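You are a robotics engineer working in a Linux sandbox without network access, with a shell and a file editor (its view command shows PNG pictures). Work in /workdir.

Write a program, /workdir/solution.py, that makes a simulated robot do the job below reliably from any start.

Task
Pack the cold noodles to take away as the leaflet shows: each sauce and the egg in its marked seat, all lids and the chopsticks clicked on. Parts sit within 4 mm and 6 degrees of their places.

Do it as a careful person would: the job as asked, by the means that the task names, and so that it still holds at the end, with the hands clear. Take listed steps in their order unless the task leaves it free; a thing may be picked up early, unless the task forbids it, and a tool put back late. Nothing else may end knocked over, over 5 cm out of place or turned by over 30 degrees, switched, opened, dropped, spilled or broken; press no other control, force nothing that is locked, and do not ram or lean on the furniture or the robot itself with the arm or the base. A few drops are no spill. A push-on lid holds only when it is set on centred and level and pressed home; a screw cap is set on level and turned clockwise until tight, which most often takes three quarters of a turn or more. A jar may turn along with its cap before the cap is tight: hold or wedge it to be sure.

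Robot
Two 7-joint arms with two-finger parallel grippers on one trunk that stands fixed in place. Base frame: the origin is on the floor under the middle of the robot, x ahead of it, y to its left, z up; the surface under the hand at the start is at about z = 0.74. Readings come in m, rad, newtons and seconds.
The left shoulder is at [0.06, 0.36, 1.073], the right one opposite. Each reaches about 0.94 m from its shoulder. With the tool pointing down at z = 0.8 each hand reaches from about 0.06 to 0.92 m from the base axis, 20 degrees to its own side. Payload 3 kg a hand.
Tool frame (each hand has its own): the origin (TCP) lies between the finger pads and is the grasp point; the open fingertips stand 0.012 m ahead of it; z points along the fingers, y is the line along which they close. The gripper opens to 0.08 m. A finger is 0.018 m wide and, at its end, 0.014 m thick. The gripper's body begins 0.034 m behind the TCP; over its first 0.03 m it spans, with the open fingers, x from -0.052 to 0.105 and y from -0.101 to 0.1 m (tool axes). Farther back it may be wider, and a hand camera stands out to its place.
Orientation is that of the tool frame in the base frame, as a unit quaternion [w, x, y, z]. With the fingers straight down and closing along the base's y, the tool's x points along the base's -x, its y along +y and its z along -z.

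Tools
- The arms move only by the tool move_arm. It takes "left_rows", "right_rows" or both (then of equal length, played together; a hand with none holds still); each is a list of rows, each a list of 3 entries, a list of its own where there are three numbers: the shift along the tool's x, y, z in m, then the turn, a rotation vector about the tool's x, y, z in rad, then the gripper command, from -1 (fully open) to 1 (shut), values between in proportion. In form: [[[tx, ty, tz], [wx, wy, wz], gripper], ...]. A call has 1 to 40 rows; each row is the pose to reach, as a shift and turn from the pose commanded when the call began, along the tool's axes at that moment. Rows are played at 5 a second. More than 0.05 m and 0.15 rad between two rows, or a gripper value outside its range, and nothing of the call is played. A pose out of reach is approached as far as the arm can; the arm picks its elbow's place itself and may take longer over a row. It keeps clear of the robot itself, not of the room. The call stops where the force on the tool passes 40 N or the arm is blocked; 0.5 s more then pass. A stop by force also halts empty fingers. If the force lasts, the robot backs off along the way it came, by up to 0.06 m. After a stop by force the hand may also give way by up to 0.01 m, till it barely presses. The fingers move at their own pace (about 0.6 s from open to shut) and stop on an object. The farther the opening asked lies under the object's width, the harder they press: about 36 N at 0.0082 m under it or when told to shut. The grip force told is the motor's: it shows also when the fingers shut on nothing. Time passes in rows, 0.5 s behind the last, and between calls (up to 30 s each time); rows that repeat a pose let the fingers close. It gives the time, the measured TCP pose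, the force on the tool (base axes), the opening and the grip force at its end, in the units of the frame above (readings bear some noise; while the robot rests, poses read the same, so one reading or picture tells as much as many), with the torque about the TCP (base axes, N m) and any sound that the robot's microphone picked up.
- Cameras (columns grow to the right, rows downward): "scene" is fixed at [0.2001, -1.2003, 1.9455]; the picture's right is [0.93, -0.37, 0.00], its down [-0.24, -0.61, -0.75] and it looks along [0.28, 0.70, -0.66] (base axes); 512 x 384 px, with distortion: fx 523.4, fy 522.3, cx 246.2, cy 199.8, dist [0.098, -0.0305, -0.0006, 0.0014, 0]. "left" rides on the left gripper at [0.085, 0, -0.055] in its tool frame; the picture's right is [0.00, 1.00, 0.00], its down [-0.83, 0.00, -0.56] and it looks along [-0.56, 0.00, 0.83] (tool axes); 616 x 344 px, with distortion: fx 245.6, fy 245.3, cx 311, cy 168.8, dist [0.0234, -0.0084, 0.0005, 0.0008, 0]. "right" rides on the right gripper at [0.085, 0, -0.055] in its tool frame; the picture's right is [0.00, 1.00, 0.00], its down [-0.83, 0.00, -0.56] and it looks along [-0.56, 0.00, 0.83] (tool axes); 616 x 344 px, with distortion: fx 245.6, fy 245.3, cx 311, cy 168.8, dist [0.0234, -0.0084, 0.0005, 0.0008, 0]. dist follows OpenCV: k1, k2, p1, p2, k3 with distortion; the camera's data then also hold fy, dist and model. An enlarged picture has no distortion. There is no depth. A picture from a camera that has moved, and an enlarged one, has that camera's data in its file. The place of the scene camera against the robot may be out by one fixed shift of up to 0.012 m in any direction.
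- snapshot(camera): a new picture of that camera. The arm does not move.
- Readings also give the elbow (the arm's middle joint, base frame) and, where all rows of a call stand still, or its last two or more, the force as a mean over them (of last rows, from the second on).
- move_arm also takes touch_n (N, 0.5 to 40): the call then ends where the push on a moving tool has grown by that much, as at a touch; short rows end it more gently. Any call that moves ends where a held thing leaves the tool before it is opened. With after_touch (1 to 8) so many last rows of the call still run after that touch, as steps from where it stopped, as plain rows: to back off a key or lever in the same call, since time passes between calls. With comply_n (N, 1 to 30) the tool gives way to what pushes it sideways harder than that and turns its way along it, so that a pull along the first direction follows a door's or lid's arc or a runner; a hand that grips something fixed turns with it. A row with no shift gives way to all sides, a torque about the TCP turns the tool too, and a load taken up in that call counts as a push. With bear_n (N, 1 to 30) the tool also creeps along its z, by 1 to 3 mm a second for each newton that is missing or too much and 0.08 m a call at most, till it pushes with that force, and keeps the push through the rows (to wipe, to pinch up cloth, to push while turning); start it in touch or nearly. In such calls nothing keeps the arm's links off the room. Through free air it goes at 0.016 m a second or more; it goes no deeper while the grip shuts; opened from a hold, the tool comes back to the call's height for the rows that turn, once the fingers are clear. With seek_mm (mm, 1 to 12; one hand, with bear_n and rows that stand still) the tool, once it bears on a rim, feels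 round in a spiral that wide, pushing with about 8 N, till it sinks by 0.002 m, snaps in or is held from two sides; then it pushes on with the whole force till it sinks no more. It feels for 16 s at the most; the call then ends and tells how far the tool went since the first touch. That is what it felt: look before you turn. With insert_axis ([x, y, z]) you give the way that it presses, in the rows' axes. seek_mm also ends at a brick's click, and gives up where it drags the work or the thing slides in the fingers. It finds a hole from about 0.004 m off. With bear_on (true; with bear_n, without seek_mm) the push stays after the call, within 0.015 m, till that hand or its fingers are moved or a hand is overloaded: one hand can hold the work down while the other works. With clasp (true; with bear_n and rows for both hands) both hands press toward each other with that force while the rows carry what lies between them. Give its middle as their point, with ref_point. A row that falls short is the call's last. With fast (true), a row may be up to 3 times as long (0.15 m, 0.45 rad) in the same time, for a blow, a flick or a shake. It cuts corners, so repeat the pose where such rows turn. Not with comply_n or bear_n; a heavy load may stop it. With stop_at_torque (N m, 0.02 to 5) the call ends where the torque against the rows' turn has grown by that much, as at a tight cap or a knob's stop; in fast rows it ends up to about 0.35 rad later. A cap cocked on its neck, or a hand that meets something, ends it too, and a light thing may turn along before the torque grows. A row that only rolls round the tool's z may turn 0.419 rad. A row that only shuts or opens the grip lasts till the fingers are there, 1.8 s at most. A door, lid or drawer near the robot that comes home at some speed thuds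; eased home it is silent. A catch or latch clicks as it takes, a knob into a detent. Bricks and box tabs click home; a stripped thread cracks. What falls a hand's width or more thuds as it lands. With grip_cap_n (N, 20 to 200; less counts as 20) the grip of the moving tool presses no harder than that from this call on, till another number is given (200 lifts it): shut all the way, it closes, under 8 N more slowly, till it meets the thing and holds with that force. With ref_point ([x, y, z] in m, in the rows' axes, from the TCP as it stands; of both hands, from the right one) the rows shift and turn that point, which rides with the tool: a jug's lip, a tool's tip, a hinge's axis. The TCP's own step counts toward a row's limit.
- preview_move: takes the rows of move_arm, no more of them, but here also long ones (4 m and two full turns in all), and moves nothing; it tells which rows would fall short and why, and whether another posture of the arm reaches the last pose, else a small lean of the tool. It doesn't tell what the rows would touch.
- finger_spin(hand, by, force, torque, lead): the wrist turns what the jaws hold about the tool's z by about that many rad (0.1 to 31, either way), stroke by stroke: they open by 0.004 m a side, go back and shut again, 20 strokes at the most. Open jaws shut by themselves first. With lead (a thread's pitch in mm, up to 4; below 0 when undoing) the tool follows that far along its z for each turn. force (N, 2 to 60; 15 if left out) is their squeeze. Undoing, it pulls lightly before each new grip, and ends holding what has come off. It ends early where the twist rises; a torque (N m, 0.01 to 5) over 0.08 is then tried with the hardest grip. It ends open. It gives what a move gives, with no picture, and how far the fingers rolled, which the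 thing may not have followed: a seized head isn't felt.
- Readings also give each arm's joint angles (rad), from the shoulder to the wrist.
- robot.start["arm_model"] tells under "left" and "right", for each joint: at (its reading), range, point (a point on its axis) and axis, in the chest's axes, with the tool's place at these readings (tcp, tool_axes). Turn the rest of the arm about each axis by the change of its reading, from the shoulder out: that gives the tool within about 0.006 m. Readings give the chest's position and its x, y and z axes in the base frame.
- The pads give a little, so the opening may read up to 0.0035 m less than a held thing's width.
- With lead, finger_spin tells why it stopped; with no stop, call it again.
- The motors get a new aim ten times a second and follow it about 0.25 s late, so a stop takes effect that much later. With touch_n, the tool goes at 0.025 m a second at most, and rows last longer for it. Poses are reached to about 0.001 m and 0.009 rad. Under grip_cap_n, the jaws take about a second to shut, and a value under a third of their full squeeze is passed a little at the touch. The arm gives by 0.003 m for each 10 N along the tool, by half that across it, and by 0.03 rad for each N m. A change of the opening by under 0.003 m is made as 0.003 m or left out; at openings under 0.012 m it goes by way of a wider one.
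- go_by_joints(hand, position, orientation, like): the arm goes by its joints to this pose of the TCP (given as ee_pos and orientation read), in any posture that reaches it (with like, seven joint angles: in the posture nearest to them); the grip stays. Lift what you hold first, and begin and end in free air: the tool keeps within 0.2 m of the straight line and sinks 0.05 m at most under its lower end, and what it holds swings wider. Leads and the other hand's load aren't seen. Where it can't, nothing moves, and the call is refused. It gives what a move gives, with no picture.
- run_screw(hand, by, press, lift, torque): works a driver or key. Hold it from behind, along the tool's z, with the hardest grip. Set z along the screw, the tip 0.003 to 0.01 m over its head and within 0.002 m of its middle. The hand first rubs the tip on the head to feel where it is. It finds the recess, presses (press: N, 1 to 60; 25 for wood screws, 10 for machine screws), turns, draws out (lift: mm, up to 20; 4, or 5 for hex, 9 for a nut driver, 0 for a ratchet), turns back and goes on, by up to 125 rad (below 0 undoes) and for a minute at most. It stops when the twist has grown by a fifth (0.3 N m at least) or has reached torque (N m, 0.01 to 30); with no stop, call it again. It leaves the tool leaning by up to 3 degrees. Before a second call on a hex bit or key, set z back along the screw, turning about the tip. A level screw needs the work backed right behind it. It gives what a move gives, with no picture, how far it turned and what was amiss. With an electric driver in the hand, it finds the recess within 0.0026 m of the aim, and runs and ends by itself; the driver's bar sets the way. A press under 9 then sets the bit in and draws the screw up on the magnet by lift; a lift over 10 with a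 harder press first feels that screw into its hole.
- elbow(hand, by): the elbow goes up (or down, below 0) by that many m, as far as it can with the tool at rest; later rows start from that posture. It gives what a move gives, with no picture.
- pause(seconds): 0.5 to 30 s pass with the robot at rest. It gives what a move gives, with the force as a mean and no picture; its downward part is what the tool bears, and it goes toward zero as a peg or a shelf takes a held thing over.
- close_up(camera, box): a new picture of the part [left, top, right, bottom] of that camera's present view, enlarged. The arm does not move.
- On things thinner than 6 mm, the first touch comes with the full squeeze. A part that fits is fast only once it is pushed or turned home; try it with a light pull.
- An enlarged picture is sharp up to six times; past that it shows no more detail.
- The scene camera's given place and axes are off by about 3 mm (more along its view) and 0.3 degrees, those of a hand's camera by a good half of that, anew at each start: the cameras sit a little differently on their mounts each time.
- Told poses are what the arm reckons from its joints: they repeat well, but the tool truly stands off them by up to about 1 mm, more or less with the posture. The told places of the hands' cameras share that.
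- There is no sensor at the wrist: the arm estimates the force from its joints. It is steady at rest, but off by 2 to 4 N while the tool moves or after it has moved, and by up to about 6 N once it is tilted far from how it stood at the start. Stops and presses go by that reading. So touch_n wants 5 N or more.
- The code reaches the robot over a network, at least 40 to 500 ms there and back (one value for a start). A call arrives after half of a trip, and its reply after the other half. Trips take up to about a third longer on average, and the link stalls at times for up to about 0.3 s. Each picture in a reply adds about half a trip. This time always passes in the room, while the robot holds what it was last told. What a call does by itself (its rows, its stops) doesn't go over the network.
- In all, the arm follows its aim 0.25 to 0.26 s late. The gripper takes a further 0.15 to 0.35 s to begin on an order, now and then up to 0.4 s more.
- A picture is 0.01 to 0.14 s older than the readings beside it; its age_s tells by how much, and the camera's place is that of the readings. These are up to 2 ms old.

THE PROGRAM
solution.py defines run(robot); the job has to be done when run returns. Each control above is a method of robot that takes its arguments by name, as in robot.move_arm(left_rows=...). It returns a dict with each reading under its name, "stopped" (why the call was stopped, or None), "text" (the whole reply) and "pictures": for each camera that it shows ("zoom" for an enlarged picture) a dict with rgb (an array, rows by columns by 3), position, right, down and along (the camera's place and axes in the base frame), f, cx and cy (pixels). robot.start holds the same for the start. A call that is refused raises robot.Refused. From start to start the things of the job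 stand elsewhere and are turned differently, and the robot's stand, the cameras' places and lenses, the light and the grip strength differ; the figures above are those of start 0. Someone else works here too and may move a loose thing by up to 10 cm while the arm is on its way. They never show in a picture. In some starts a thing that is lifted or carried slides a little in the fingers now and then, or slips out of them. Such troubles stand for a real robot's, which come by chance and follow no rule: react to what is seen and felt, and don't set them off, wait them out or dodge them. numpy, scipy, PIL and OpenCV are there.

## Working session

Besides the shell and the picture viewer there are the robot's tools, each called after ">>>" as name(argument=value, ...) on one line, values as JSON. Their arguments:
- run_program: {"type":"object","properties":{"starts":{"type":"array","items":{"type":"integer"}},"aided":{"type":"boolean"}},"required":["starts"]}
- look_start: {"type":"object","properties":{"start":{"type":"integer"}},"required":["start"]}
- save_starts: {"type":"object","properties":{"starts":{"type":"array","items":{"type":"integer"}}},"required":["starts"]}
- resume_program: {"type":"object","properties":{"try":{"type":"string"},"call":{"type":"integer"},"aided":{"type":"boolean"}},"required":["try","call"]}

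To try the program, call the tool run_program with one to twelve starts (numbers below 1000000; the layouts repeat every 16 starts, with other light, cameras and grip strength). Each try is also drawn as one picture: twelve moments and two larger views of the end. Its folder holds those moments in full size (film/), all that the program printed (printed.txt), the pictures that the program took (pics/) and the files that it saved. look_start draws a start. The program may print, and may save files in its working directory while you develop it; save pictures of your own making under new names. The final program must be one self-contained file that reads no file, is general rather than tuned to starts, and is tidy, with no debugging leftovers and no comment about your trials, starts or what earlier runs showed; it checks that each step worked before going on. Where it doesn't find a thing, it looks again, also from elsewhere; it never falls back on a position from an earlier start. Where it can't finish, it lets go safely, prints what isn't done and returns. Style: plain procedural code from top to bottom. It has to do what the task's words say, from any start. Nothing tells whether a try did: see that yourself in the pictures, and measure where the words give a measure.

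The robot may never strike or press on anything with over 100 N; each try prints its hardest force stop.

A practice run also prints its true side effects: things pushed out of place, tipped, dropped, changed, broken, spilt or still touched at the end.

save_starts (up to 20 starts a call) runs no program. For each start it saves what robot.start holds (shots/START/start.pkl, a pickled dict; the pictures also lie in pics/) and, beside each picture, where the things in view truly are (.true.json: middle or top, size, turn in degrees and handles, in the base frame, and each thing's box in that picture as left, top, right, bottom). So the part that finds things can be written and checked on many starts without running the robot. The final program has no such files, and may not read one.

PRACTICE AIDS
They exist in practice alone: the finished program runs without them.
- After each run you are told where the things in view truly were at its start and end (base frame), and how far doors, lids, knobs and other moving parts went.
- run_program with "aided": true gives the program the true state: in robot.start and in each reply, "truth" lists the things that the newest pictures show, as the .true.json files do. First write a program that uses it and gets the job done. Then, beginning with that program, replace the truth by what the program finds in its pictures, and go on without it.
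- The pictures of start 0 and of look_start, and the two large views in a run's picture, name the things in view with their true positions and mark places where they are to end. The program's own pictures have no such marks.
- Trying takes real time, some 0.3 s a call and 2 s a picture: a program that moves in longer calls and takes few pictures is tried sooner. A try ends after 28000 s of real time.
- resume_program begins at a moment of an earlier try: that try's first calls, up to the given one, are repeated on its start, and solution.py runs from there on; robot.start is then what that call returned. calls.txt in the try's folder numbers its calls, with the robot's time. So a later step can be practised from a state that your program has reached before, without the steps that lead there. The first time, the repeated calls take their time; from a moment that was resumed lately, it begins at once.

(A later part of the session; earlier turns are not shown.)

```bash
cd /workdir; cat src/head.py src/see.py src/find.py
```

```text
"""Packs the cold noodles as the leaflet shows: insert, sauce cups, their lids, egg, dome, chopsticks.

Every part is found by its outline in the hand cameras. Before a part is set down, it and its place
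are measured in one picture. Lids and chopsticks count as on only once they were heard to snap.
"""
from contextlib import suppress
from itertools import product

import cv2
import numpy as np
from scipy.spatial.transform import Rotation

TABLE = 0.74
UP = np.array([0.0, 0.0, 1.0])
SHOULDER = {'left': np.array([0.06, 0.36, 1.073]), 'right': np.array([0.06, -0.36, 1.073])}
OWN_SIDE = {'left': 1, 'right': -1}
OTHER = {'left': 'right', 'right': 'left'}

# The parts in the leaflet's order, each with the thing by which its place is measured.
STEPS = {'insert': 'bowl', 'chilli': 'insert', 'vinegar': 'insert', 'sesame': 'insert',
         'chilli lid': 'chilli', 'vinegar lid': 'vinegar', 'sesame lid': 'sesame',
         'egg': 'insert', 'dome': 'bowl', 'chopsticks': 'dome'}
SAUCES = ('chilli', 'vinegar', 'sesame')
SUPPORTS = {'egg': 'stand', 'chopsticks': 'rest'}
SEAT_ANGLE = {'vinegar': 45, 'chilli': 135, 'sesame': 225, 'egg': 315}
SEAT_CIRCLE = 0.042     # from the insert's middle to a seat's
CLIP_OFFSET = 0.0152    # from the dome's middle to a clip's
DOME_ROOF = 0.058
EGG_WAIST = 0.0235      # from the egg's foot to where it is widest
MOST_LEAN = 55          # of the hand when it sets a part down
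PACK_YAW = 90           # the way that insert, dome and chopsticks are to lie, which the hands reach best

# Radius and height of each kind of thing; the long ones are a row of such cylinders.
SIZE = {'bowl': (0.076, 0.062), 'insert': (0.072, 0.016), 'cup': (0.0235, 0.030), 'lid': (0.0262, 0.009),
        'egg': (0.021, 0.054), 'dome': (0.080, 0.070), 'chopsticks': (0.012, 0.010),
        'stand': (0.030, 0.015), 'rest': (0.026, 0.012)}
HALF_LENGTH = {'chopsticks': 0.085, 'rest': 0.05}
# The tilts at which a fallen cup or egg comes to rest, and how high its core is when it lies on its side.
LYING_TILTS = {'cup': (81, 179), 'egg': (84, 102)}
LYING_CORE = TABLE + 0.0203
# How high over the table a part's foot is once it is set in its place.
PLACE_HEIGHT = {'insert': 0.052, 'cup': 0.056, 'lid': 0.0815, 'egg': 0.056, 'dome': 0.057, 'chopsticks': 0.118}
# Finger openings: to come down round a part, to hold it, and to let it go.
OPENINGS = {'insert': (0.058, 0.038, 0.054), 'cup': (0.064, 0.040, 0.052), 'lid': (0.068, 0.046, 0.057),
            'egg': (0.058, 0.037, 0.048), 'dome': (0.052, 0.023, 0.045), 'chopsticks': (0.038, 0.012, 0.030)}
# How far a held part is kept to the side while the camera looks past it at its place.
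STEP_ASIDE = {'insert': 0.08, 'cup': 0.055, 'lid': 0.055, 'egg': 0.055, 'dome': 0, 'chopsticks': 0}
# How much higher a part is carried because it may swing down in the fingers.
SWAY = {'insert': 0.01, 'dome': 0.025, 'chopsticks': 0.03}
# The kinds that snap on: how high over their foot they are pressed, with what opening, and what lean is too much.
PRESSES = {'lid': (0.009, 0, 40), 'dome': (DOME_ROOF, 0.045, 40), 'chopsticks': (0.010, 0.04, 8)}
# The kinds whose turn matters, with the turn after which their outline repeats.
PERIOD = {'insert': 90, 'dome': 180, 'chopsticks': 180}

state = {}    # the robot, its last readings and what each hand was last told
world = {}    # name -> pose: the middle of the foot (3), the tilt as a level rotation vector (2), the yaw; in degrees
packed = []   # the parts that are in their places


class Trouble(Exception):
    """The job cannot be finished."""


# ---------------------------------------------------------------- geometry

def kind_of(name):
    return 'cup' if name in SAUCES else name.split()[-1]


def heading(angle):
    return np.array([np.cos(np.radians(angle)), np.sin(np.radians(angle)), 0.0])


def wrap(angle, period=360):
    return (angle + period / 2) % period - period / 2


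def at_height(p, z):
    return np.array([p[0], p[1], z])


def apart(a, b):
    return np.hypot(a[0] - b[0], a[1] - b[1])


def level(foot, yaw=0):
    return np.array([*foot, 0, 0, yaw])


def tilted(pose):
    return Rotation.from_rotvec([*pose[3:5], 0], degrees=True)


def turned(pose):
    return tilted(pose) * Rotation.from_euler('z', pose[5], degrees=True)


def core(kind, pose):
    """The point on a thing's axis about which its bulk lies."""
    return pose[:3] + tilted(pose).apply(0.45 * SIZE[kind][1] * UP)


def tilt_of(pose):
    return np.hypot(*pose[3:5])


def lies(pose):
    return tilt_of(pose) > 45


def upside_down(pose):
    return tilt_of(pose) > 150


def rests_alike(a, b):
    return tilt_of(a - b) < 15 or not (lies(a) or lies(b))


def on_its_side(kind, middle, yaw, tilt):
    """The pose of a part with its core at a point and its top tilted toward a yaw."""
    pose = np.array([0, 0, 0, *(tilt * heading(yaw + 90)[:2]), yaw])
    return pose + level(middle - core(kind, pose))


def frame(yaw, lean):
    """The tool's axes. It leans about the line along which the fingers close; a positive lean raises the camera."""
    return Rotation.from_euler('ZY', [yaw, 180 + lean], degrees=True).as_matrix()


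def ride(pose, before, after):
    """The pose of a thing that rides with a tool from one (place, axes) to another."""
    change = after[1] @ before[1].T
    turn = Rotation.from_matrix(change) * turned(pose)
    axis = turn.apply(UP)
    tilt = np.cross(UP, axis) / (np.hypot(*axis[:2]) + 1e-12) * np.degrees(np.arccos(np.clip(axis[2], -1, 1)))
    x, y, _ = (Rotation.from_rotvec(-tilt, degrees=True) * turn).apply([1, 0, 0])
    return np.array([*(after[0] + change @ (pose[:3] - before[0])), *tilt[:2], np.degrees(np.arctan2(y, x))])


def cylinders(name):
    """A known thing as upright cylinders: rows of x, y, radius, top."""
    pose, kind = world[name], kind_of(name)
    radius, height = SIZE[kind]
    if kind == 'egg' or lies(pose):
        middles = pose[:3] + tilted(pose).apply([0.4 * height * UP, 0.6 * height * UP])
        return [(x, y, radius, z + radius) for x, y, z in middles]
    along = np.linspace(-1, 1, 9) * HALF_LENGTH[kind] if kind in HALF_LENGTH else [0]
    return [(x, y, radius, z) for x, y, z in pose[:3] + turned(pose).apply([(x, 0, height) for x in along])]


def obstacles(*skip):
    return np.array([row for name in world if name not in skip for row in cylinders(name)]).reshape(-1, 4)


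def in_bowl(pose):
    return pose[2] > TABLE + 0.035


def turn_between(name, a, b):
    """How far a part has to turn from one pose to another; a round one need not."""
    return wrap(b[5] - a[5], 180) if kind_of(name) in PERIOD or lies(b) else 0


def place_of(name):
    """The pose in which a part is to be set down."""
    kind, base, yaw = kind_of(name), world[STEPS[name]], world[name][5]
    foot = at_height(base, TABLE + PLACE_HEIGHT[kind])
    if name in SEAT_ANGLE:
        foot += SEAT_CIRCLE * heading(base[5] + SEAT_ANGLE[name])
    if kind in PERIOD:
        yaw += wrap((PACK_YAW if kind == 'insert' else world['insert' if kind == 'dome' else 'dome'][5]) - yaw, 180)
    return level(foot, yaw)


# ---------------------------------------------------------------- outlines in pictures
# An outline is a thing's sharp edges as rows of: point (3); the way the edge runs, anticlockwise as seen (3);
# whether the inside is brighter (1), darker (-1) or either (0); and whether the edge shows on the side
# toward the camera (1), on the far side (-1) or on both (0).

def circle(radius, height, sign, side=0, middle=(0, 0, 0)):
    angles = np.linspace(0, 360, int(24 + 900 * radius), endpoint=False)
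    return np.array([(*(middle + radius * heading(a) + height * UP), *heading(a + 90), sign, side) for a in angles])


def edges(corners, sign, side=0):
    rows = []
    for a, b in zip(np.array(corners[:-1]), np.array(corners[1:])):
        length = np.linalg.norm(b - a)
        for t in np.linspace(0.0015, length - 0.0015, int(5 + 250 * length)):
            rows.append((*(a + t * (b - a) / length), *((b - a) / length), sign, side))
    return np.array(rows)


def block(length, width, bottom, top, sign, aside=0):
    corners = np.array([(1, -1), (1, 1), (-1, 1), (-1, -1), (1, -1)]) * [length / 2, width / 2] + [0, aside]
    return np.vstack([edges([(*corner, z) for corner in corners], sign, side) for z, side in ((bottom, 1), (top, -1))])


PAD_BORDER = [[(0.009, 0.0498, 0.0094), (0.009, 0.0492, -0.005)], [(0.0075, 0.0487, -0.005), (-0.0083, 0.0485, -0.005)]]
# Where the chopsticks' ends turn red. These edges fix their place lengthwise, so they count thrice.
RED_ENDS = 3 * [edges([(side * 0.065, side * y, 0.009) for y in (-0.009, 0.009)], 1) for side in (-1, 1)]
OUTLINES = {
    'bowl': np.vstack([circle(0.076, 0.062, 1), circle(0.073, 0.062, -1)]),
    'insert': np.vstack([circle(0.072, 0.004, 1)]
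                        + [circle(radius, 0.016, sign, 0, SEAT_CIRCLE * heading(angle))
                           for angle in SEAT_ANGLE.values() for radius, sign in ((0.025, 1), (0.022, -1))]),
    'cup': np.vstack([circle(0.0213, 0.0235, 0, -1), circle(0.0216, 0.029, 0, 1), circle(0.0236, 0.0295, 1),
                      circle(0.019, 0, 1, 1)]),
    'sauce': circle(0.0216, 0.024, 0),
    'lid': np.vstack([circle(0.0243, 0.0062, 1), circle(0.0263, 0.0073, 1, -1), circle(0.0264, 0, 1, 1)]),
    'disc': circle(0.0255, 0.007, 1),
    'dome': np.vstack([circle(0.072, 0.0565, 1), circle(0.080, 0.006, 1), circle(0.0738, 0.006, -1)]
                      + [block(0.0318, 0.0076, 0.069, 0.070, 1, side * CLIP_OFFSET) for side in (-1, 1)]),
    'chopsticks': np.vstack([block(0.189, 0.0195, 0.001, 0.009, 0), *RED_ENDS]),
    'pads': np.vstack([edges([(x, side * y, z) for x, y, z in line[::-side]], -1)
                       for side in (-1, 1) for line in PAD_BORDER]),
}


def egg_rim(eye):
    """The egg's outline from a point in its own frame: a blunt and a pointed half of an ellipsoid."""
    rows = []
    angles = np.radians(np.arange(0, 360, 7))[:, None]
    for half, side in ((EGG_WAIST, -1), (0.0295, 1)):
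        radii = np.array([0.0202, 0.0202, half])
        sight = (eye - EGG_WAIST * UP) / radii
        first = np.cross(sight, [1.0, 0.1, 0.01])
        first, second = (v / np.linalg.norm(v) for v in (first, np.cross(sight, first)))
        spread = np.sqrt(max(0.0, 1 - 1 / (sight @ sight)))
        units = sight / (sight @ sight) + spread * (np.cos(angles) * first + np.sin(angles) * second)
        courses = np.cos(angles) * second - np.sin(angles) * first
        rim = np.c_[units * radii + EGG_WAIST * UP, courses * radii / half, np.tile([1, 0], (len(angles), 1))]
        rows.append(rim[units[:, 2] * side > 0])
    return np.vstack(rows)


def cup_side(eye):
    """A cup's outline from a point beside it: base, sauce, rim, and the lines where its wall turns away."""
    toward, spread = np.degrees([np.arctan2(eye[1], eye[0]), np.arccos(min(1.0, 0.02 / np.hypot(*eye[:2])))])
    wall = [edges([0.0182 * heading(a), 0.0216 * heading(a) + 0.024 * UP], 0)
            for a in (toward - spread, toward + spread)]
    return np.vstack([circle(0.0182, 0.001, 0, eye[2] > 0), circle(0.0216, 0.024, 0, eye[2] < 0.024),
                      circle(0.0236, 0.0295, 0), *wall])


def outline_seen(view, shape, pose):
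    eye = turned(pose).inv().apply(view['position'] - pose[:3])
    if shape == 'egg':
        return egg_rim(eye)
    rows = cup_side(eye) if shape == 'fallen cup' else OUTLINES[shape]
    return rows[(np.cross(rows[:, 3:6], UP) * (eye - rows[:, :3])).sum(axis=1) * rows[:, 7] >= 0]


def project(view, points):
    """The pixels at which a picture shows points."""
    d = points - view['position']
    depth = np.maximum(d @ view['along'], 0.005)
    x, y = d @ view['right'] / depth, d @ view['down'] / depth
    k1, k2, p1, p2, k3 = view['dist']
    r2 = np.minimum(x * x + y * y, 2.5)
    scale = 1 + r2 * (k1 + r2 * (k2 + r2 * k3))
    return np.stack([view['f'] * (x * scale + 2 * p1 * x * y + p2 * (r2 + 2 * x * x)) + view['cx'],
                     view['fy'] * (y * scale + 2 * p2 * x * y + p1 * (r2 + 2 * y * y)) + view['cy']], axis=-1)


def sample(image, pixels):
    return cv2.remap(image, pixels.astype(np.float32), None, cv2.INTER_LINEAR)


def hide(view, points):
    """Takes what the points' hull covers out of the free part of a view."""
    hull = cv2.convexHull(np.clip(project(view, points), -2000, 2000).round().astype(np.int32))
    cv2.fillConvexPoly(view['free'], hull, 0)
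    cv2.polylines(view['free'], [hull], True, 0, 5)


def prepared(picture):
    """A picture with its smoothed image, its grain, its usual colour and the mask of its free part."""
    image = cv2.GaussianBlur(picture['rgb'].astype(np.float32), (0, 0), 0.8)
    free = np.zeros(image.shape[:2], np.float32)
    free[3:-3, 3:-3] = 1
    grain = max(0.5, float(np.median(np.linalg.norm(np.diff(image, axis=1), axis=2))))
    return {'dist': (0,) * 5, 'fy': picture['f'], **picture, 'image': image, 'free': free, 'grain': grain,
            'usual': np.median(image[:len(image) * 2 // 3], axis=(0, 1))}


def in_view(view, shape, pose):
    """The share of an outline that lies in the free part of a view."""
    points = pose[:3] + turned(pose).apply(outline_seen(view, shape, pose)[:, :3])
    return sample(view['free'], project(view, points)[:, None]).mean()


def fit(view, shape, pose, slack, windows=(6, 4, 3, 2, 1.5)):
    """Moves an outline onto the picture's edges, held near the given pose by its six slacks.
    Returns the share of the outline that then lies on an edge, and the pose."""
    start, pose, slack = np.array(pose, float), np.array(pose, float), np.array(slack, float)
    for window in windows:
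        outline = outline_seen(view, shape, pose)
        points = pose[:3] + turned(pose).apply(outline[:, :3])
        pixels = project(view, points)
        normals = (project(view, points + 1e-4 * turned(pose).apply(outline[:, 3:6])) - pixels)[:, ::-1] * [-1, 1]
        normals /= np.linalg.norm(normals, axis=1)[:, None] + 1e-12
        seen = sample(view['free'], pixels[:, None])[:, 0] > 0.99

        steps = np.arange(-window - 1, window + 1.1, 0.5)
        profile = sample(view['image'], pixels[:, None] + steps[:, None] * normals[:, None])
        fall = profile[:, :-2] - profile[:, 2:]
        signed = outline[:, 6:7] * (fall @ ([2, -2, 0] if shape == 'egg' else [0.3, 0.6, 0.75]))
        strength = np.where(outline[:, 6:7] == 0, np.linalg.norm(fall, axis=2), signed) / view['grain']
        before, here, after = strength[:, :-2], strength[:, 1:-1], strength[:, 2:]
        merit = np.sqrt(np.maximum(here, 0)) * np.exp(-0.5 * (steps[2:-2] / window) ** 2)
        merit *= (here >= before) & (here > after) & (here > 2.5)
        peak = np.arange(len(points)), merit.argmax(axis=1)
        before, here, after = before[peak], here[peak], after[peak]
        offset = steps[2:-2][peak[1]] + 0.25 * (after - before) / np.maximum(2 * here - before - after, 1e-6)
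        trust = seen * (merit[peak] > 0) * np.clip(here / 8, 0, 1)
< truncated lines 317-334 >
...iew, np.stack(np.meshgrid(xs, ys, [middle[2]], indexing='ij'), axis=-1)[:, :, 0])
    return sample(view['image'], pixels), cv2.erode(sample(view['free'], pixels), np.ones((3, 3)))


def peaks(score, count, radius):
    score, found = score.copy(), []
    for _ in range(count):
        i, j = np.unravel_index(score.argmax(), score.shape)
        found.append((i, j))
        cv2.circle(score, (int(j), int(i)), int(radius), -9, -1)
    return found


def search(view, shape, middle, span, yaws, count=1):
    """Slides a level outline over the view, up to span (x, y) from the middle. Returns the best poses."""
    cell = np.clip((view['position'][2] - middle[2]) / 200, 0.0008, 0.002)
    border = int(np.hypot(*OUTLINES[shape][:, :2].T).max() / cell) + 2
    half = (np.array(span) / cell).astype(int)
    outlines = [outline_seen(view, shape, level(middle, yaw))[::2] for yaw in yaws]
    score, seen = np.zeros((2, len(yaws), *(2 * half + 1)), np.float32)
    for height in np.unique(OUTLINES[shape][:, 2]):
        plan, shown = from_above(view, middle + height * UP, half + border, cell)
        gx, gy = (cv2.Sobel(plan, cv2.CV_32F, *order) / (8 * view['grain']) for order in ((0, 1), (1, 0)))
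        xx, xy, yy = (cv2.GaussianBlur(g.sum(axis=2), (0, 0), 0.7) for g in (gx * gx, gx * gy, gy * gy))
        cosine, sine = shown * (xx - yy) / (xx + yy + 6), shown * 2 * xy / (xx + yy + 6)
        for k, yaw in enumerate(yaws):
            for row in outlines[k][outlines[k][:, 2] == height]:
                i, j = border + np.round((row[0] * heading(yaw) + row[1] * heading(yaw + 90))[:2] / cell).astype(int)
                part = np.s_[i:i + score.shape[1], j:j + score.shape[2]]
                twice = 2 * (np.radians(yaw) + np.arctan2(row[4], row[3]))
                score[k] -= np.float32(np.cos(twice)) * cosine[part] + np.float32(np.sin(twice)) * sine[part]
                seen[k] += shown[part]
    score /= np.maximum(seen, 0.6 * len(outlines[0]))
    return [level(middle + cell * np.array([i - half[0], j - half[1], 0]), yaws[score[:, i, j].argmax()])
            for i, j in peaks(score.max(axis=0), count, min(0.015, span[0] / 4) / cell)]


# ---------------------------------------------------------------- finding the parts
# A tint is a colour against the table's: how much redder, bluer and brighter it is.

TINTS = {'table': (0, 0, 0), 'chilli': (0.85, 0.2, -0.2), 'vinegar': (-0.12, 0.35, -0.27),
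         'sesame': (-0.04, -0.05, 0.22), 'egg': (0.15, -0.02, -0.02), 'pale': (-0.22, 0.4, 0.17)}
SEAT_TINTS = {'chilli': (0.4, 0.34, -0.05), 'vinegar': (-0.18, 0.4, -0.18), 'sesame': (-0.08, 0, 0.12),
              'egg': (-0.25, 0.42, 0.22)}
# How much of a thing's outline has to lie on edges for it to count as seen from near by.
LEAST_SHARE = {'bowl': 0.3, 'insert': 0.42, 'cup': 0.3, 'lid': 0.33, 'egg': 0.15, 'dome': 0.22, 'chopsticks': 0.35}
# Large things come first, so that no piece of one is taken for a small thing.
SEARCH_ORDER = ('bowl', 'insert', 'dome', 'chopsticks', 'egg', *SAUCES, *(sauce + ' lid' for sauce in SAUCES))
# Where the left hand goes to look over the table, and its lean; mirrored for the right hand.
VIEWPOINTS = ((0.61, 0.04, 1.08, -3), (0.70, 0.2, 1.05, 0), (0.52, 0.2, 1.0, 0))
WORK_AREA = np.array([0.71, 0, TABLE]), (0.24, 0.5)


def tint(view, rgb):
    logs = np.log((rgb + 3) / (view['usual'] + 3))
    return logs @ np.array([[1, 0, 0], [-1, -1, 0.4], [0, 1, 0]], np.float32)


def tint_at(view, middle, radius):
    """The tint of a level patch; not a number where it is hidden."""
    pixels = project(view, np.array([[middle + radius * k * heading(a) for a in range(0, 360, 30)] for k in (0.5, 1)]))
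    shown = sample(view['free'], pixels) > 0.99
    if shown.mean() <= 0.4:
        return np.full(3, np.nan)
    return tint(view, np.median(sample(view['image'], pixels)[shown], axis=0))


def has_its_colour(view, name, pose, through_wall=False):
    """Whether a thing has its colour. Through a cup's wall, a sauce looks as pale as its seat."""
    height, radius = {'cup': (0.024, 0.015), 'lid': (0.007, 0.018), 'egg': (0.028, 0.012), 'dome': (0.056, 0.05),
                      'chopsticks': (0.01, 0.008), 'insert': (0.004, 0.012), 'bowl': (0.062, 0.0745)}[kind_of(name)]
    seen = tint_at(view, *((core(kind_of(name), pose), 0.015) if lies(pose) else (pose[:3] + height * UP, radius)))
    colours = [*TINTS.items(), *((sauce, SEAT_TINTS[sauce]) for sauce in SAUCES if through_wall)]
    nearest, _ = min(colours, key=lambda colour: np.linalg.norm(seen - np.array(colour[1])))
    return nearest == (name if name in TINTS else 'pale')


def by_seat_colours(view, pose):
    """The insert's pose, turned so that the coloured seats lie where they are seen; None where they don't show."""
    def mismatch(turn):
        return sum(np.linalg.norm(tint_at(view, pose[:3] + 0.004 * UP + SEAT_CIRCLE * heading(pose[5] + turn + angle),
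                                          0.011) - np.array(SEAT_TINTS[seat])) for seat, angle in SEAT_ANGLE.items())
    first, second = sorted((0, 90, 180, 270), key=mismatch)[:2]
    return level(pose[:3], pose[5] + first) if mismatch(first) < 0.7 * mismatch(second) else None


def best(fits):
    return max(fits, key=lambda result: result[0])


def on_sight(view, point, z):
    """Where the line of sight to a point has a height."""
    return point + (view['position'] - point) * (z - point[2]) / (view['position'][2] - point[2])


def fallen_fit(view, kind, point):
    """The best fit of a cup or an egg that has fallen over near the line of sight to a point."""
    shape, fits = {'cup': 'fallen cup'}.get(kind, kind), []
    for tilt in LYING_TILTS[kind]:
        on_side = tilt < 150
        z = LYING_CORE if on_side else TABLE + 0.55 * SIZE[kind][1]
        for yaw in range(0, 360, 10 if kind == 'cup' and on_side else 20):
            pose = on_its_side(kind, on_sight(view, point, z) + 0.004 * heading(12 * yaw), yaw, tilt)
            for windows in ((16, 12, 9), (6, 4, 2, 1.5)):
                share, free = fit(view, shape, pose, (0.004, 0.004, 0.0005, 10 * on_side, 10 * on_side, 0), windows)
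                toward = np.degrees(np.arctan2(-free[3], free[4])) * on_side
                pose = on_its_side(kind, at_height(core(kind, free), z), toward, tilt)
            fits.append((share - 0.015 * abs(tilt_of(free) - tilt) * (kind == 'egg'), pose))
    return best(fits)


def leaning_fit(view, point, z):
    """The best fit of an egg that leans in its stand or seat. One view tells where it is, not which way it leans."""
    starts = [on_its_side('egg', on_sight(view, point, z) + 0.004 * heading(4 * yaw), yaw, tilt)
              for tilt, yaw in product((30, 60, 90), range(0, 360, 30))]
    share, pose = best(fit(view, 'egg', start, (0.004, 0.004, 0.002, 10, 10, 0), (16, 12, 9, 6, 4, 2, 1.5))
                       for start in starts)
    return share - 0.1, on_its_side('egg', on_sight(view, core('egg', pose), z), 0, LYING_TILTS['egg'][0])


def egg_fit(view, point, standing_height):
    """The best fit of an egg near the line of sight to a point. Whether it leans shows only from near by."""
    foot = on_sight(view, point, standing_height + 0.026) - 0.026 * UP
    fits = [fit(view, 'egg', level(foot + [x, y, 0]), (0.004, 0.004, 0.002, 0, 0, 0), (9, 6, 4, 2, 1.5))
            for x, y in product((-0.006, 0, 0.006), repeat=2)]
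    if apart(foot, world.get('stand', foot)) > 0.015 and not in_bowl(foot):
        fits.append(fallen_fit(view, 'egg', point))
    elif np.linalg.norm(view['position'] - point) < 0.25:
        fits.append(leaning_fit(view, point, standing_height + 0.023))
    return best(fits)


def egg_blobs(view):
    """The egg-sized patches that are somewhat redder than the table round them."""
    cell, middle = 0.002, WORK_AREA[0] + 0.028 * UP
    half = (np.array(WORK_AREA[1]) / cell).astype(int)
    plan, shown = from_above(view, middle, half, cell)
    red, blue, _ = np.moveaxis(tint(view, plan), 2, 0)
    brown = shown * np.clip(red, 0, 0.2) * (red < 0.4) * (blue < 0.15)
    score = cv2.GaussianBlur(brown, (0, 0), 0.009 / cell) - cv2.GaussianBlur(brown, (0, 0), 0.025 / cell)
    return [middle + cell * np.array([i - half[0], j - half[1], 0])
            for i, j in peaks(score, 4, 0.03 / cell) if score[i, j] > 0.04]


def candidates(view, kind):
    """Fits at the most likely places of the whole work area, as (share, pose), for things in full view."""
    shape = {'cup': 'sauce', 'lid': 'disc'}.get(kind, kind)
    if kind == 'egg':
        fits = [egg_fit(view, middle, TABLE + 0.004) for middle in egg_blobs(view)]
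    elif kind == 'fallen cup':
        fits = [fallen_fit(view, 'cup', core('cup', pose)) for _, pose in view['cup']
                if any(has_its_colour(view, sauce, pose, True) for sauce in SAUCES)]
    else:
        yaws = np.arange(0, PERIOD[kind], 4 if kind == 'chopsticks' else 6) if kind in PERIOD else [0]
        rise, count = 0.008 * (kind == 'chopsticks'), 4 if shape == kind else 20
        fits = [fit(view, shape, pose, (0.004, 0.004, rise, 0, 0, 10 * (kind in PERIOD)))
                for pose in search(view, shape, WORK_AREA[0] + rise * UP, WORK_AREA[1], yaws, count)]
    return [(share, pose) for share, pose in fits if in_view(view, shape, pose) > 0.85]


def find(views, name, kind):
    """Where the views show a thing on the table, or None. The more views it takes, the fainter a fit may be."""
    least = {'dome': 0.25, 'egg': 0.4, 'fallen cup': 0.65}.get(kind, 0.5) * min(1.0, 1.1 - 0.05 * len(views))
    others = obstacles(name, *(packed if name == 'bowl' else [SUPPORTS.get(name)]))
    for view in views:
        if kind not in view:
            view[kind] = candidates(view, kind)
    for share, pose, view in sorted(((*result, view) for view in views for result in view[kind]),
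                                    key=lambda result: -result[0]):
        middle = core(kind_of(name), pose)
        clear = all(apart(on_sight(view, middle, z), (x, y)) > radius
                    for x, y, radius, top in others for z in (middle[2], max(middle[2], top)))
        plain = share > least
        if plain and kind == 'cup':    # the base of one that is upside down shows a like circle
            plain = fit(view, kind, pose, (0.004, 0.004, 0.0005, 0, 0, 0))[0] > LEAST_SHARE[kind]
        if plain and kind == 'chopsticks':    # other straight edges have no red ends
            plain = all(tint_at(view, middle + end * heading(pose[5]), 0.006)[0] > 0.15 for end in (-0.08, 0.08))
        if clear and plain and (name == 'bowl' or has_its_colour(view, name, pose, kind == 'fallen cup')):
            pose = by_seat_colours(view, pose) if name == 'insert' else pose
            if pose is not None:
                return pose
    return find(views, name, 'fallen cup') if kind == 'cup' and len(views) > 1 else None


def locate(view, name, span=0.012):
    """The pose of a thing near the place where it is thought to be, or None."""
    kind, middle = kind_of(name), core(kind_of(name), world[name])
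    if kind == 'egg':
        share, pose = egg_fit(view, middle, TABLE + (PLACE_HEIGHT[kind] if in_bowl(world[name]) else 0.004))
        return pose if share > (LEAST_SHARE[kind] if has_its_colour(view, name, pose) else 0.45) else None
    guess = level(at_height(middle, TABLE)) if lies(world[name]) else world[name]
    shape = 'sauce' if kind == 'cup' and in_bowl(guess) else kind
    turn = 0 if kind not in PERIOD else 0.3 if name in packed else 10
    yaws = guess[5] + (np.arange(-8, 9, 2) if turn > 1 else np.zeros(1))
    heights, slack = [guess[2]], (0.003, 0.003, 0.002, 0, 0, turn)
    if kind == 'chopsticks':    # too narrow to show their height: in or on the clips, on the table or the rest
        at_clips = 0.121 if guess[2] > TABLE + 0.119 else 0.1148
        heights = TABLE + np.array([at_clips] if in_bowl(guess) else [0, SIZE['rest'][1]])
        slack = (0.003, 0.003, 0.0003, 0.5, 0.5, turn)
    starts = [start for foot in (at_height(guess, z) for z in heights)
              for start in (level(foot, guess[5]), *search(view, shape, foot, (span, span), yaws, 3))]
    fits = [fit(view, shape, start, slack) for start in starts]
    if shape == 'cup' and max(share for share, _ in fits) < 0.5:
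        fits.append(fallen_fit(view, kind, middle))
    share, pose = best(fits)
    if abs(pose[2] - TABLE) < 0.003:
        pose[2] = TABLE
    return pose if share > LEAST_SHARE[kind] else None


def in_fingers(view, hand, name):
    """The pose of a held part, which may have slid down or swung about the line between the pads; or None."""
    kind, p, (yaw, lean), was = kind_of(name), tool_pose(hand)[0], attitude(hand), world[name]
    if kind == 'egg':    # its outline tells less than the fingers do
        return was
    gripped, fits = turned(was).inv().apply(p - was[:3]), []
    slack = {'insert': (0.002, 2, 2, 2), 'dome': (0.002, 2, 2, 0.3), 'chopsticks': (0.0003, 0.3, 0.3, 2)}
    for drop in [0] if kind == 'chopsticks' else (0, 0.003, 0.006, 0.009):
        for swing in range(-24, 9, 4) if kind in ('insert', 'dome') else [0]:
            guess = ride(was, (p, frame(yaw, lean)), (p - drop * UP, frame(yaw, lean + swing)))
            share, pose = fit(view, kind, guess, (0.002, 0.002, *slack.get(kind, (0.002, 0.3, 0.3, 0))))
            slide = np.linalg.norm(pose[:3] + turned(pose).apply(gripped) - p)
            fits.append((share - 15 * slide - 0.006 * tilt_of(pose - was), share, pose))
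    _, share, pose = best(fits)
    return pose if share > (0.2 if kind == 'chopsticks' else LEAST_SHARE[kind]) else None    # their ends don't show


def hide_fingers(view, p, axes, opening):
    for side in (-1, 1):
        for half_width, corners in ((0.01, ((-0.001, 0.013), (0.015, 0.013), (-0.001, -0.012), (0.018, -0.008))),
                                    (0.011, ((0.002, -0.008), (0.018, -0.008), (0.034, -0.03), (0.034, -0.045),
                                             (0.002, -0.045)))):
            points = [(x, side * (opening / 2 + y), z) for x in (-half_width, half_width) for y, z in corners]
            hide(view, p + np.array(points) @ axes.T)


def hide_part(view, name):
    height = SIZE[kind_of(name)][1]
    hide(view, np.array([(x, y, z) + radius * heading(a) for x, y, radius, top in cylinders(name)
                         for z in (top - height, top) for a in range(0, 360, 20)]))


def camera_mount(picture, p, axes):
    """Where a hand's camera sits in the tool frame, measured by the border of the wide open pads; or None."""
    view = prepared(picture)
    view['position'] = axes.T @ (picture['position'] - p)
    for way in ('right', 'down', 'along'):
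        view[way] = axes.T @ picture[way]
    share, pose = best(fit(view, 'pads', level(start), (0.003, 0.003, 0.003, 0, 0, 0), (8, 6, 4, 2, 1.5))
                       for start in product((-0.004, 0, 0.004), repeat=3))
    return view['position'] - pose[:3] if share > 0.6 else None
```

```bash
cd /workdir; cat src/motion.py src/plan.py
```

```text
# ---------------------------------------------------------------- moving the arms

def tool_pose(hand):
    w, x, y, z = state['reading'][hand + '_orientation']
    return np.array(state['reading'][hand + '_ee_pos']), Rotation.from_quat([x, y, z, w]).as_matrix()


def attitude(hand):
    """The tool's yaw and lean. The yaw runs on past half a turn, as the wrist does."""
    axes, joints = tool_pose(hand)[1], state['reading'][hand + '_joint angles']
    rough = OWN_SIDE[hand] * np.degrees(joints[6] - joints[0] - joints[2])
    yaw = rough + wrap(np.degrees(np.arctan2(-axes[0, 1], axes[1, 1])) - rough)
    return np.array([yaw, np.degrees(np.arcsin(axes[2, 0]))])


def reach_left(hand, p, yaw, lean):
    """What the arm has to spare at a pose: stretch (m), wrist roll and wrist bend (degrees)."""
    axes = frame(yaw, lean)
    out = at_height(p - SHOULDER[hand], 0)
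    out /= np.linalg.norm(out)
    front = out
    for _ in range(3):
        span = p - 0.207 * axes[:, 2] - 0.088 * front - SHOULDER[hand]
        length = np.linalg.norm(span)
        elbow = np.arccos(min(1.0, (length ** 2 + 0.3928 ** 2 - 0.3266 ** 2) / (2 * length * 0.3928)))
        pitch = np.arcsin(span[2] / length) - elbow - 0.211
        forearm = np.cos(pitch) * at_height(span, 0) / np.linalg.norm(span[:2]) + np.sin(pitch) * UP
        front = forearm - (forearm @ axes[:, 2]) * axes[:, 2]
        bend = np.degrees(np.arcsin(min(1.0, np.linalg.norm(front))))
        front /= np.linalg.norm(front)
    plain = yaw - np.degrees(np.arctan2(out[1], out[0]))
    extra = wrap(np.degrees(np.arctan2(-front @ axes[:, 1], -front @ axes[:, 0])) - plain)
    roll = OWN_SIDE[hand] * (plain + extra)
    return 0.7194 - length, min(122 - roll, 214 + roll), bend if abs(extra) < 70 else 0.0


def pulled_in(hand, p, yaw, lean, spare=0.005):
    """A point, moved toward the shoulder where the arm would have too little stretch to spare."""
    inward = at_height(SHOULDER[hand] - p, 0)
    return p + max(0.0, spare - reach_left(hand, p, yaw, lean)[0]) * inward / np.linalg.norm(inward)


def play(hand, poses, **options):
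    """Sends poses (place, axes) as one call. Returns whether it ran to its end."""
    p, axes = tool_pose(hand)
    grip = float(np.clip(1 - state['opening'][hand] / 0.04, -1, 1))
    rows = [[(axes.T @ (q - p)).tolist(), Rotation.from_matrix(axes.T @ turn).as_rotvec().tolist(), grip]
            for q, turn in poses]
    reply = state['reading'] = state['robot'].move_arm(**{hand + '_rows': rows}, **options)
    heard = reply.get('heard') or ''
    if 'snap' in heard or 'pop' in heard:
        state['snapped'] = heard.rfind('snap') > heard.rfind('pop')
    if state['held']:
        world[state['held']] = ride(world[state['held']], (p, axes), tool_pose(hand))
    return not reply['stopped']


def move(hand, p, yaw, lean, speed=0.18, detour=False, **options):
    """A straight, eased move; with detour it bends to stay in reach. Returns whether the tool got there."""
    (start, axes), was = tool_pose(hand), attitude(hand)
    turn, askew = [yaw, lean] - was, Rotation.from_matrix(frame(*was).T @ axes).as_rotvec(degrees=True)
    count = int(np.ceil(max(np.linalg.norm(p - start) / speed * 5, np.linalg.norm([*turn, *askew]) / 5.6))) + 1
    if count > 28:
        midway = pulled_in(hand, (start + p) / 2, *(was + turn / 2), 0.015) if detour else (start + p) / 2
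        stops = (midway, *(was + turn / 2)), (p, yaw, lean)
        return all(move(hand, *stop, speed, detour, **options) for stop in stops)
    ramp = np.minimum(np.minimum(np.arange(count) + 1, count - np.arange(count)), 2)
    poses, last = [], start
    for t in np.cumsum(ramp) / ramp.sum():
        q, angles = start + t * (p - start), was + t * turn
        if detour:
            q = pulled_in(hand, q, *angles, min(0.015, 0.2 * t, 0.2 * (1 - t)))
        last = last + (q - last) / max(1.0, np.linalg.norm(q - last) / 0.049)
        poses.append((last, frame(*angles) @ Rotation.from_rotvec((1 - t) * askew, degrees=True).as_matrix()))
    return play(hand, poses, **options) and np.linalg.norm(tool_pose(hand)[0] - p) < 0.01


def shift(hand, rise, speed=0.06, **options):
    """Straight up or down from the pose last commanded."""
    p, axes = tool_pose(hand)
    count = int(np.ceil(abs(rise) / speed * 5))
    return play(hand, [(p + rise * (k + 1) / count * UP, axes) for k in range(count)], **options)


def travel(hand, p, yaw, lean, height=0.95, speed=0.18):
    """Up to a height that is clear of things, across, and down to a pose. Returns whether the tool got there."""
    here = tool_pose(hand)[0]
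    stops = [(at_height(here, height), *attitude(hand))] if here[2] < height - 0.003 else []
    stops.append((at_height(p, max(height, p[2])), yaw, lean))
    across = all(move(hand, pulled_in(hand, *stop), *stop[1:], speed, detour=True) for stop in stops)
    return across and (p[2] >= height or move(hand, p, yaw, lean, speed))


def set_fingers(hand, opening):
    state['opening'][hand] = opening
    if not play(hand, [tool_pose(hand)] * 4):
        play(hand, [tool_pose(hand)] * 4)


def holds(hand):
    return state['reading'][hand + '_finger_force'] > 2


def park(hand):
    side = OWN_SIDE[hand]
    spot = np.array([0.5, 0.47 * side, 1.02])
    if np.linalg.norm(tool_pose(hand)[0] - spot) > 0.02:
        travel(hand, spot, side * np.clip(side * attitude(hand)[0], -150, 90), 0)


def untwist(hand):
    """An upright upper arm may spin half a turn round itself, which costs reach. This turns it back."""
    park(hand)
    p, orientation, joints = (state['reading'][hand + key] for key in ('_ee_pos', '_orientation', '_joint angles'))
    with suppress(state['robot'].Refused):
        state['reading'] = state['robot'].go_by_joints(hand=hand, position=p, orientation=orientation,
                                                       like=[0, 0, 0, *joints[3:]])


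def use(hand, opening):
    """Gives a hand the room to work, and the opening that it takes on its next move."""
    park(OTHER[hand])
    state['hand'], state['opening'][hand] = hand, opening
    if abs(state['reading'][hand + '_joint angles'][0]) > np.pi / 2:
        untwist(hand)


# ---------------------------------------------------------------- choosing a grasp

def hand_points(opening):
    """Points on the outside of the hand, in the tool frame."""
    points = [(x, side * (opening / 2 + y), z) for side in (-1, 1) for x in (-0.0085, 0, 0.0085)
              for y, z in ((0, 0.012), (0.014, 0.012), (0, 0), (0.014, 0), (0.016, -0.008), (0.021, -0.015),
                           (0.026, -0.022))]
    points += [(side * x, y, z) for side in (-1, 1) for y in np.linspace(-0.102, 0.102, 13)
               for x, z in ((0.02, -0.034), (0.025, -0.045), (0.028, -0.1))]
    points += [(x, y, z) for y in (-0.014, 0.014)
               for x, z in ((-0.054, -0.04), (-0.054, -0.08), (0.097, -0.046), (0.074, -0.059), (0.113, -0.068))]
    points += [(*(0.055 * heading(a)[:2]), -0.105) for a in range(0, 360, 45)]
    return np.array(points)


def pose_cost(hand, p, yaw, lean, points, things):
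    """Grows as the arm nears its limits or the hand nears other things; infinite where the pose won't do."""
    if not -270 < OWN_SIDE[hand] * yaw < 150:
        return np.inf
    stretch, roll, bend = reach_left(hand, p, yaw, lean)
    if stretch < -0.003 or roll < 4:
        return np.inf
    q = p + points @ frame(yaw, lean).T
    beside = np.hypot(q[:, None, 0] - things[:, 0], q[:, None, 1] - things[:, 1]) - things[:, 2]
    gaps = np.append(np.maximum(beside, q[:, None, 2] - things[:, 3]).min(axis=0),
                     q[points[:, 2] < -0.03, 2].min() - TABLE)
    if gaps.min() < 0.001:
        return np.inf
    near = np.maximum(0, 1 - np.array([stretch / 0.025, roll / 25, bend / 25]))
    limits = (near ** 2).sum() + 10 * (stretch < 0.002) + 5 * (bend < 12)
    crowding = 2 * (np.maximum(0, 1 - gaps / 0.012) ** 2).sum() + 0.05 * np.maximum(0, 1 - gaps / 0.03).sum()
    return limits + crowding + 0.0005 * abs(OWN_SIDE[hand] * yaw + 140)


def tip_drop(lean):
    """How far the fingers' lowest edge lies under the TCP."""
    return 0.012 * np.cos(np.radians(lean)) + 0.007 * abs(np.sin(np.radians(lean)))


def grips(name, goal):
    """The ways to hold a part: the hand's yaw against it (None for any), how far off its middle, and the leans
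    at which it is taken up and set down. The change of lean raises the top of a part that lies; held aslant,
    such a part can only be laid elsewhere."""
    if lies(world[name]):
        rise, least = tilt_of(world[name]) - tilt_of(goal), -30 if lies(goal) else -15
        offset = -0.009 if upside_down(world[name]) else 0.003
        ways = [(0, offset, -rise), (180, offset, rise)]
        if lies(goal) and not upside_down(world[name]):
            ways += [(turn, offset if name == 'egg' else -0.009, 0) for turn in range(15, 360, 15)
                     if 0 < abs(wrap(turn, 180)) <= (90 if name == 'egg' else 45)]
        return [(turn, offset, lean, lean + change) for turn, offset, change in ways
                for lean in range(-30, 50, 5) if least <= lean + change <= MOST_LEAN]
    turns, offsets = {'insert': ((45, 135, 225, 315), [0.0025]), 'dome': ((90, 270), [CLIP_OFFSET]),
                      'chopsticks': ((0, 180), (0.032, 0.042, 0.08))}.get(name, ([None], [0]))
    leans = range(-15 if name == 'chopsticks' else 5, 50, 5)
    return [(turn, offset, lean, lean) for turn in turns for offset in offsets for lean in leans]


def grip_point(kind, pose, yaw, lean, offset):
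    """Where the TCP is when it holds a part."""
    if kind == 'egg' or lies(pose):
        return pose[:3] + tilted(pose).apply((0.023 + offset) * UP) - 0.005 * frame(yaw, lean)[:, 2]
    tips = {'insert': 0.0065, 'cup': 0.015, 'lid': 0.002, 'dome': DOME_ROOF + 0.002, 'chopsticks': 0.0015}[kind]
    return pose[:3] + tilted(pose).apply(offset * heading(yaw) + tips * UP) + tip_drop(lean) * UP


def in_the_way(name, pose):
    """What the hand has to miss at a part; not the things that the part rests in."""
    return obstacles(name, *(('insert', STEPS[name]) if in_bowl(pose) else [SUPPORTS.get(name)]))


def best_yaw(hand, name, pose, turn, offset, lean, opening):
    """(cost, yaw) of the best way to hold a part at a pose."""
    any_yaw = turn is None or upside_down(pose)
    yaws = np.arange(-270, 270, 4) if any_yaw else pose[5] + turn + np.array([-720, -360, 0, 360])
    kind, points, things = kind_of(name), hand_points(opening), in_the_way(name, pose)
    return min((pose_cost(hand, grip_point(kind, pose, yaw, lean, offset), yaw, lean, points, things), yaw)
               for yaw in yaws)


def look_lean(name, lean):
    """The hand's lean when it looks at a part that it is about to take; with a low camera, a fallen one shows badly."""
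    return max(lean, 0) if lies(world[name]) else lean


def free_poses(name):
    """Poses near the robot and clear of other things in which a fallen part may be laid."""
    kind, things = kind_of(name), obstacles(name)
    tilt = 110 if upside_down(world[name]) else LYING_TILTS[kind][0]    # from there a cup sinks onto its side
    poses = [on_its_side(kind, np.array([x, y, LYING_CORE]), yaw, tilt)
             for x, y, yaw in product((0.63, 0.68), np.arange(-0.35, 0.41, 0.05), (60, 90, 120))]
    return [pose for pose in poses if (np.hypot(*(things[:, :2] - pose[:2]).T) - things[:, 2]).min() > 0.045]


def best_grasp(name, goals):
    """The best hand, yaws and leans to take a part up and bring it into one of some like poses; or None."""
    kind, fallen, grasps = kind_of(name), lies(world[name]), []
    wide, _, loose = OPENINGS[kind]
    wide = 0.066 if fallen else loose + 0.003 if in_bowl(world[name]) else wide
    liked_lean = 0 if fallen else 20    # how a part lies shows best in a slanting view
    for hand, (turn, offset, take_lean, put_lean) in product(SHOULDER, grips(name, goals[0]) if goals else []):
        cost, take_yaw = best_yaw(hand, name, world[name], turn, offset, take_lean, wide)
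        cost += ((take_lean - liked_lean) / 35) ** 2 + 15 * offset
        if fallen:
            cost += best_yaw(hand, name, world[name], turn, offset, look_lean(name, take_lean), wide)[0]
            cost += (3 + abs(wrap(turn, 180)) / 45) * (turn % 180 > 0)
        for goal in goals if cost < np.inf else []:
            put_turn = turn if kind in PERIOD or lies(goal) else None
            put_cost, put_yaw = best_yaw(hand, name, goal, put_turn, offset, put_lean, loose)
            grasps.append({'cost': cost + put_cost, 'hand': hand, 'wide': wide, 'offset': offset, 'goal': goal,
                           'take': (take_yaw, take_lean), 'put': (put_yaw, put_lean)})
    return min((grasp for grasp in grasps if grasp['cost'] < np.inf), key=lambda grasp: grasp['cost'], default=None)


def choose_grasp(name):
    """The best grasp that brings a part to its place, or None. A fallen part may first have to be laid
    where the left hand gets under it, or at least where there is more room."""
    kind = kind_of(name)
    leans = lies(world[name]) and core(kind, world[name])[2] > LYING_CORE + 0.004
    grasp = None if leans else best_grasp(name, [place_of(name)])
    if grasp is not None or not lies(world[name]):
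        return grasp
    free = free_poses(name)
    handy = [pose for pose in free
             if all(best_yaw('left', name, pose, 180, 0, lean, OPENINGS[kind][0])[0] < 0.1 for lean in (-30, 0))]
    return best_grasp(name, handy) or best_grasp(name, free)


def press_point(name, yaw, lean):
    """Where the TCP is when the fingertips' lowest edge touches the middle of a part's top.
    The chopsticks would roll, so they get the fingertips' flat ends."""
    slope, edge = np.radians(lean), 0.007 * (lean > 0 and name != 'chopsticks')
    return (world[name][:3] + (PRESSES[kind_of(name)][0] + tip_drop(lean)) * UP
            + (0.012 * np.sin(slope) - edge * np.cos(slope)) * heading(yaw))


def choose_press(name):
    """The best hand, yaw and lean to press straight down on a part with the fingertips."""
    _, opening, most = PRESSES[kind_of(name)]
    yaws = world[name][5] + 90 + np.arange(-720, 721, 180) if name in PERIOD else np.arange(-270, 270, 10)
    things, points = obstacles(name, STEPS[name]), hand_points(opening)
    cost, *press = min((pose_cost(hand, press_point(name, yaw, lean) - 0.008 * UP, yaw, lean, points, things)
                       + (lean / most) ** 2 + 0.3 * (hand != state['hand']) + 0.002 * abs(yaw - attitude(hand)[0]),
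                       hand, yaw, lean) for hand in SHOULDER for lean in range(0, 45, 5) for yaw in yaws)
    if cost == np.inf:
        raise Trouble(f'no hand can press on the {name}')
    return press
```

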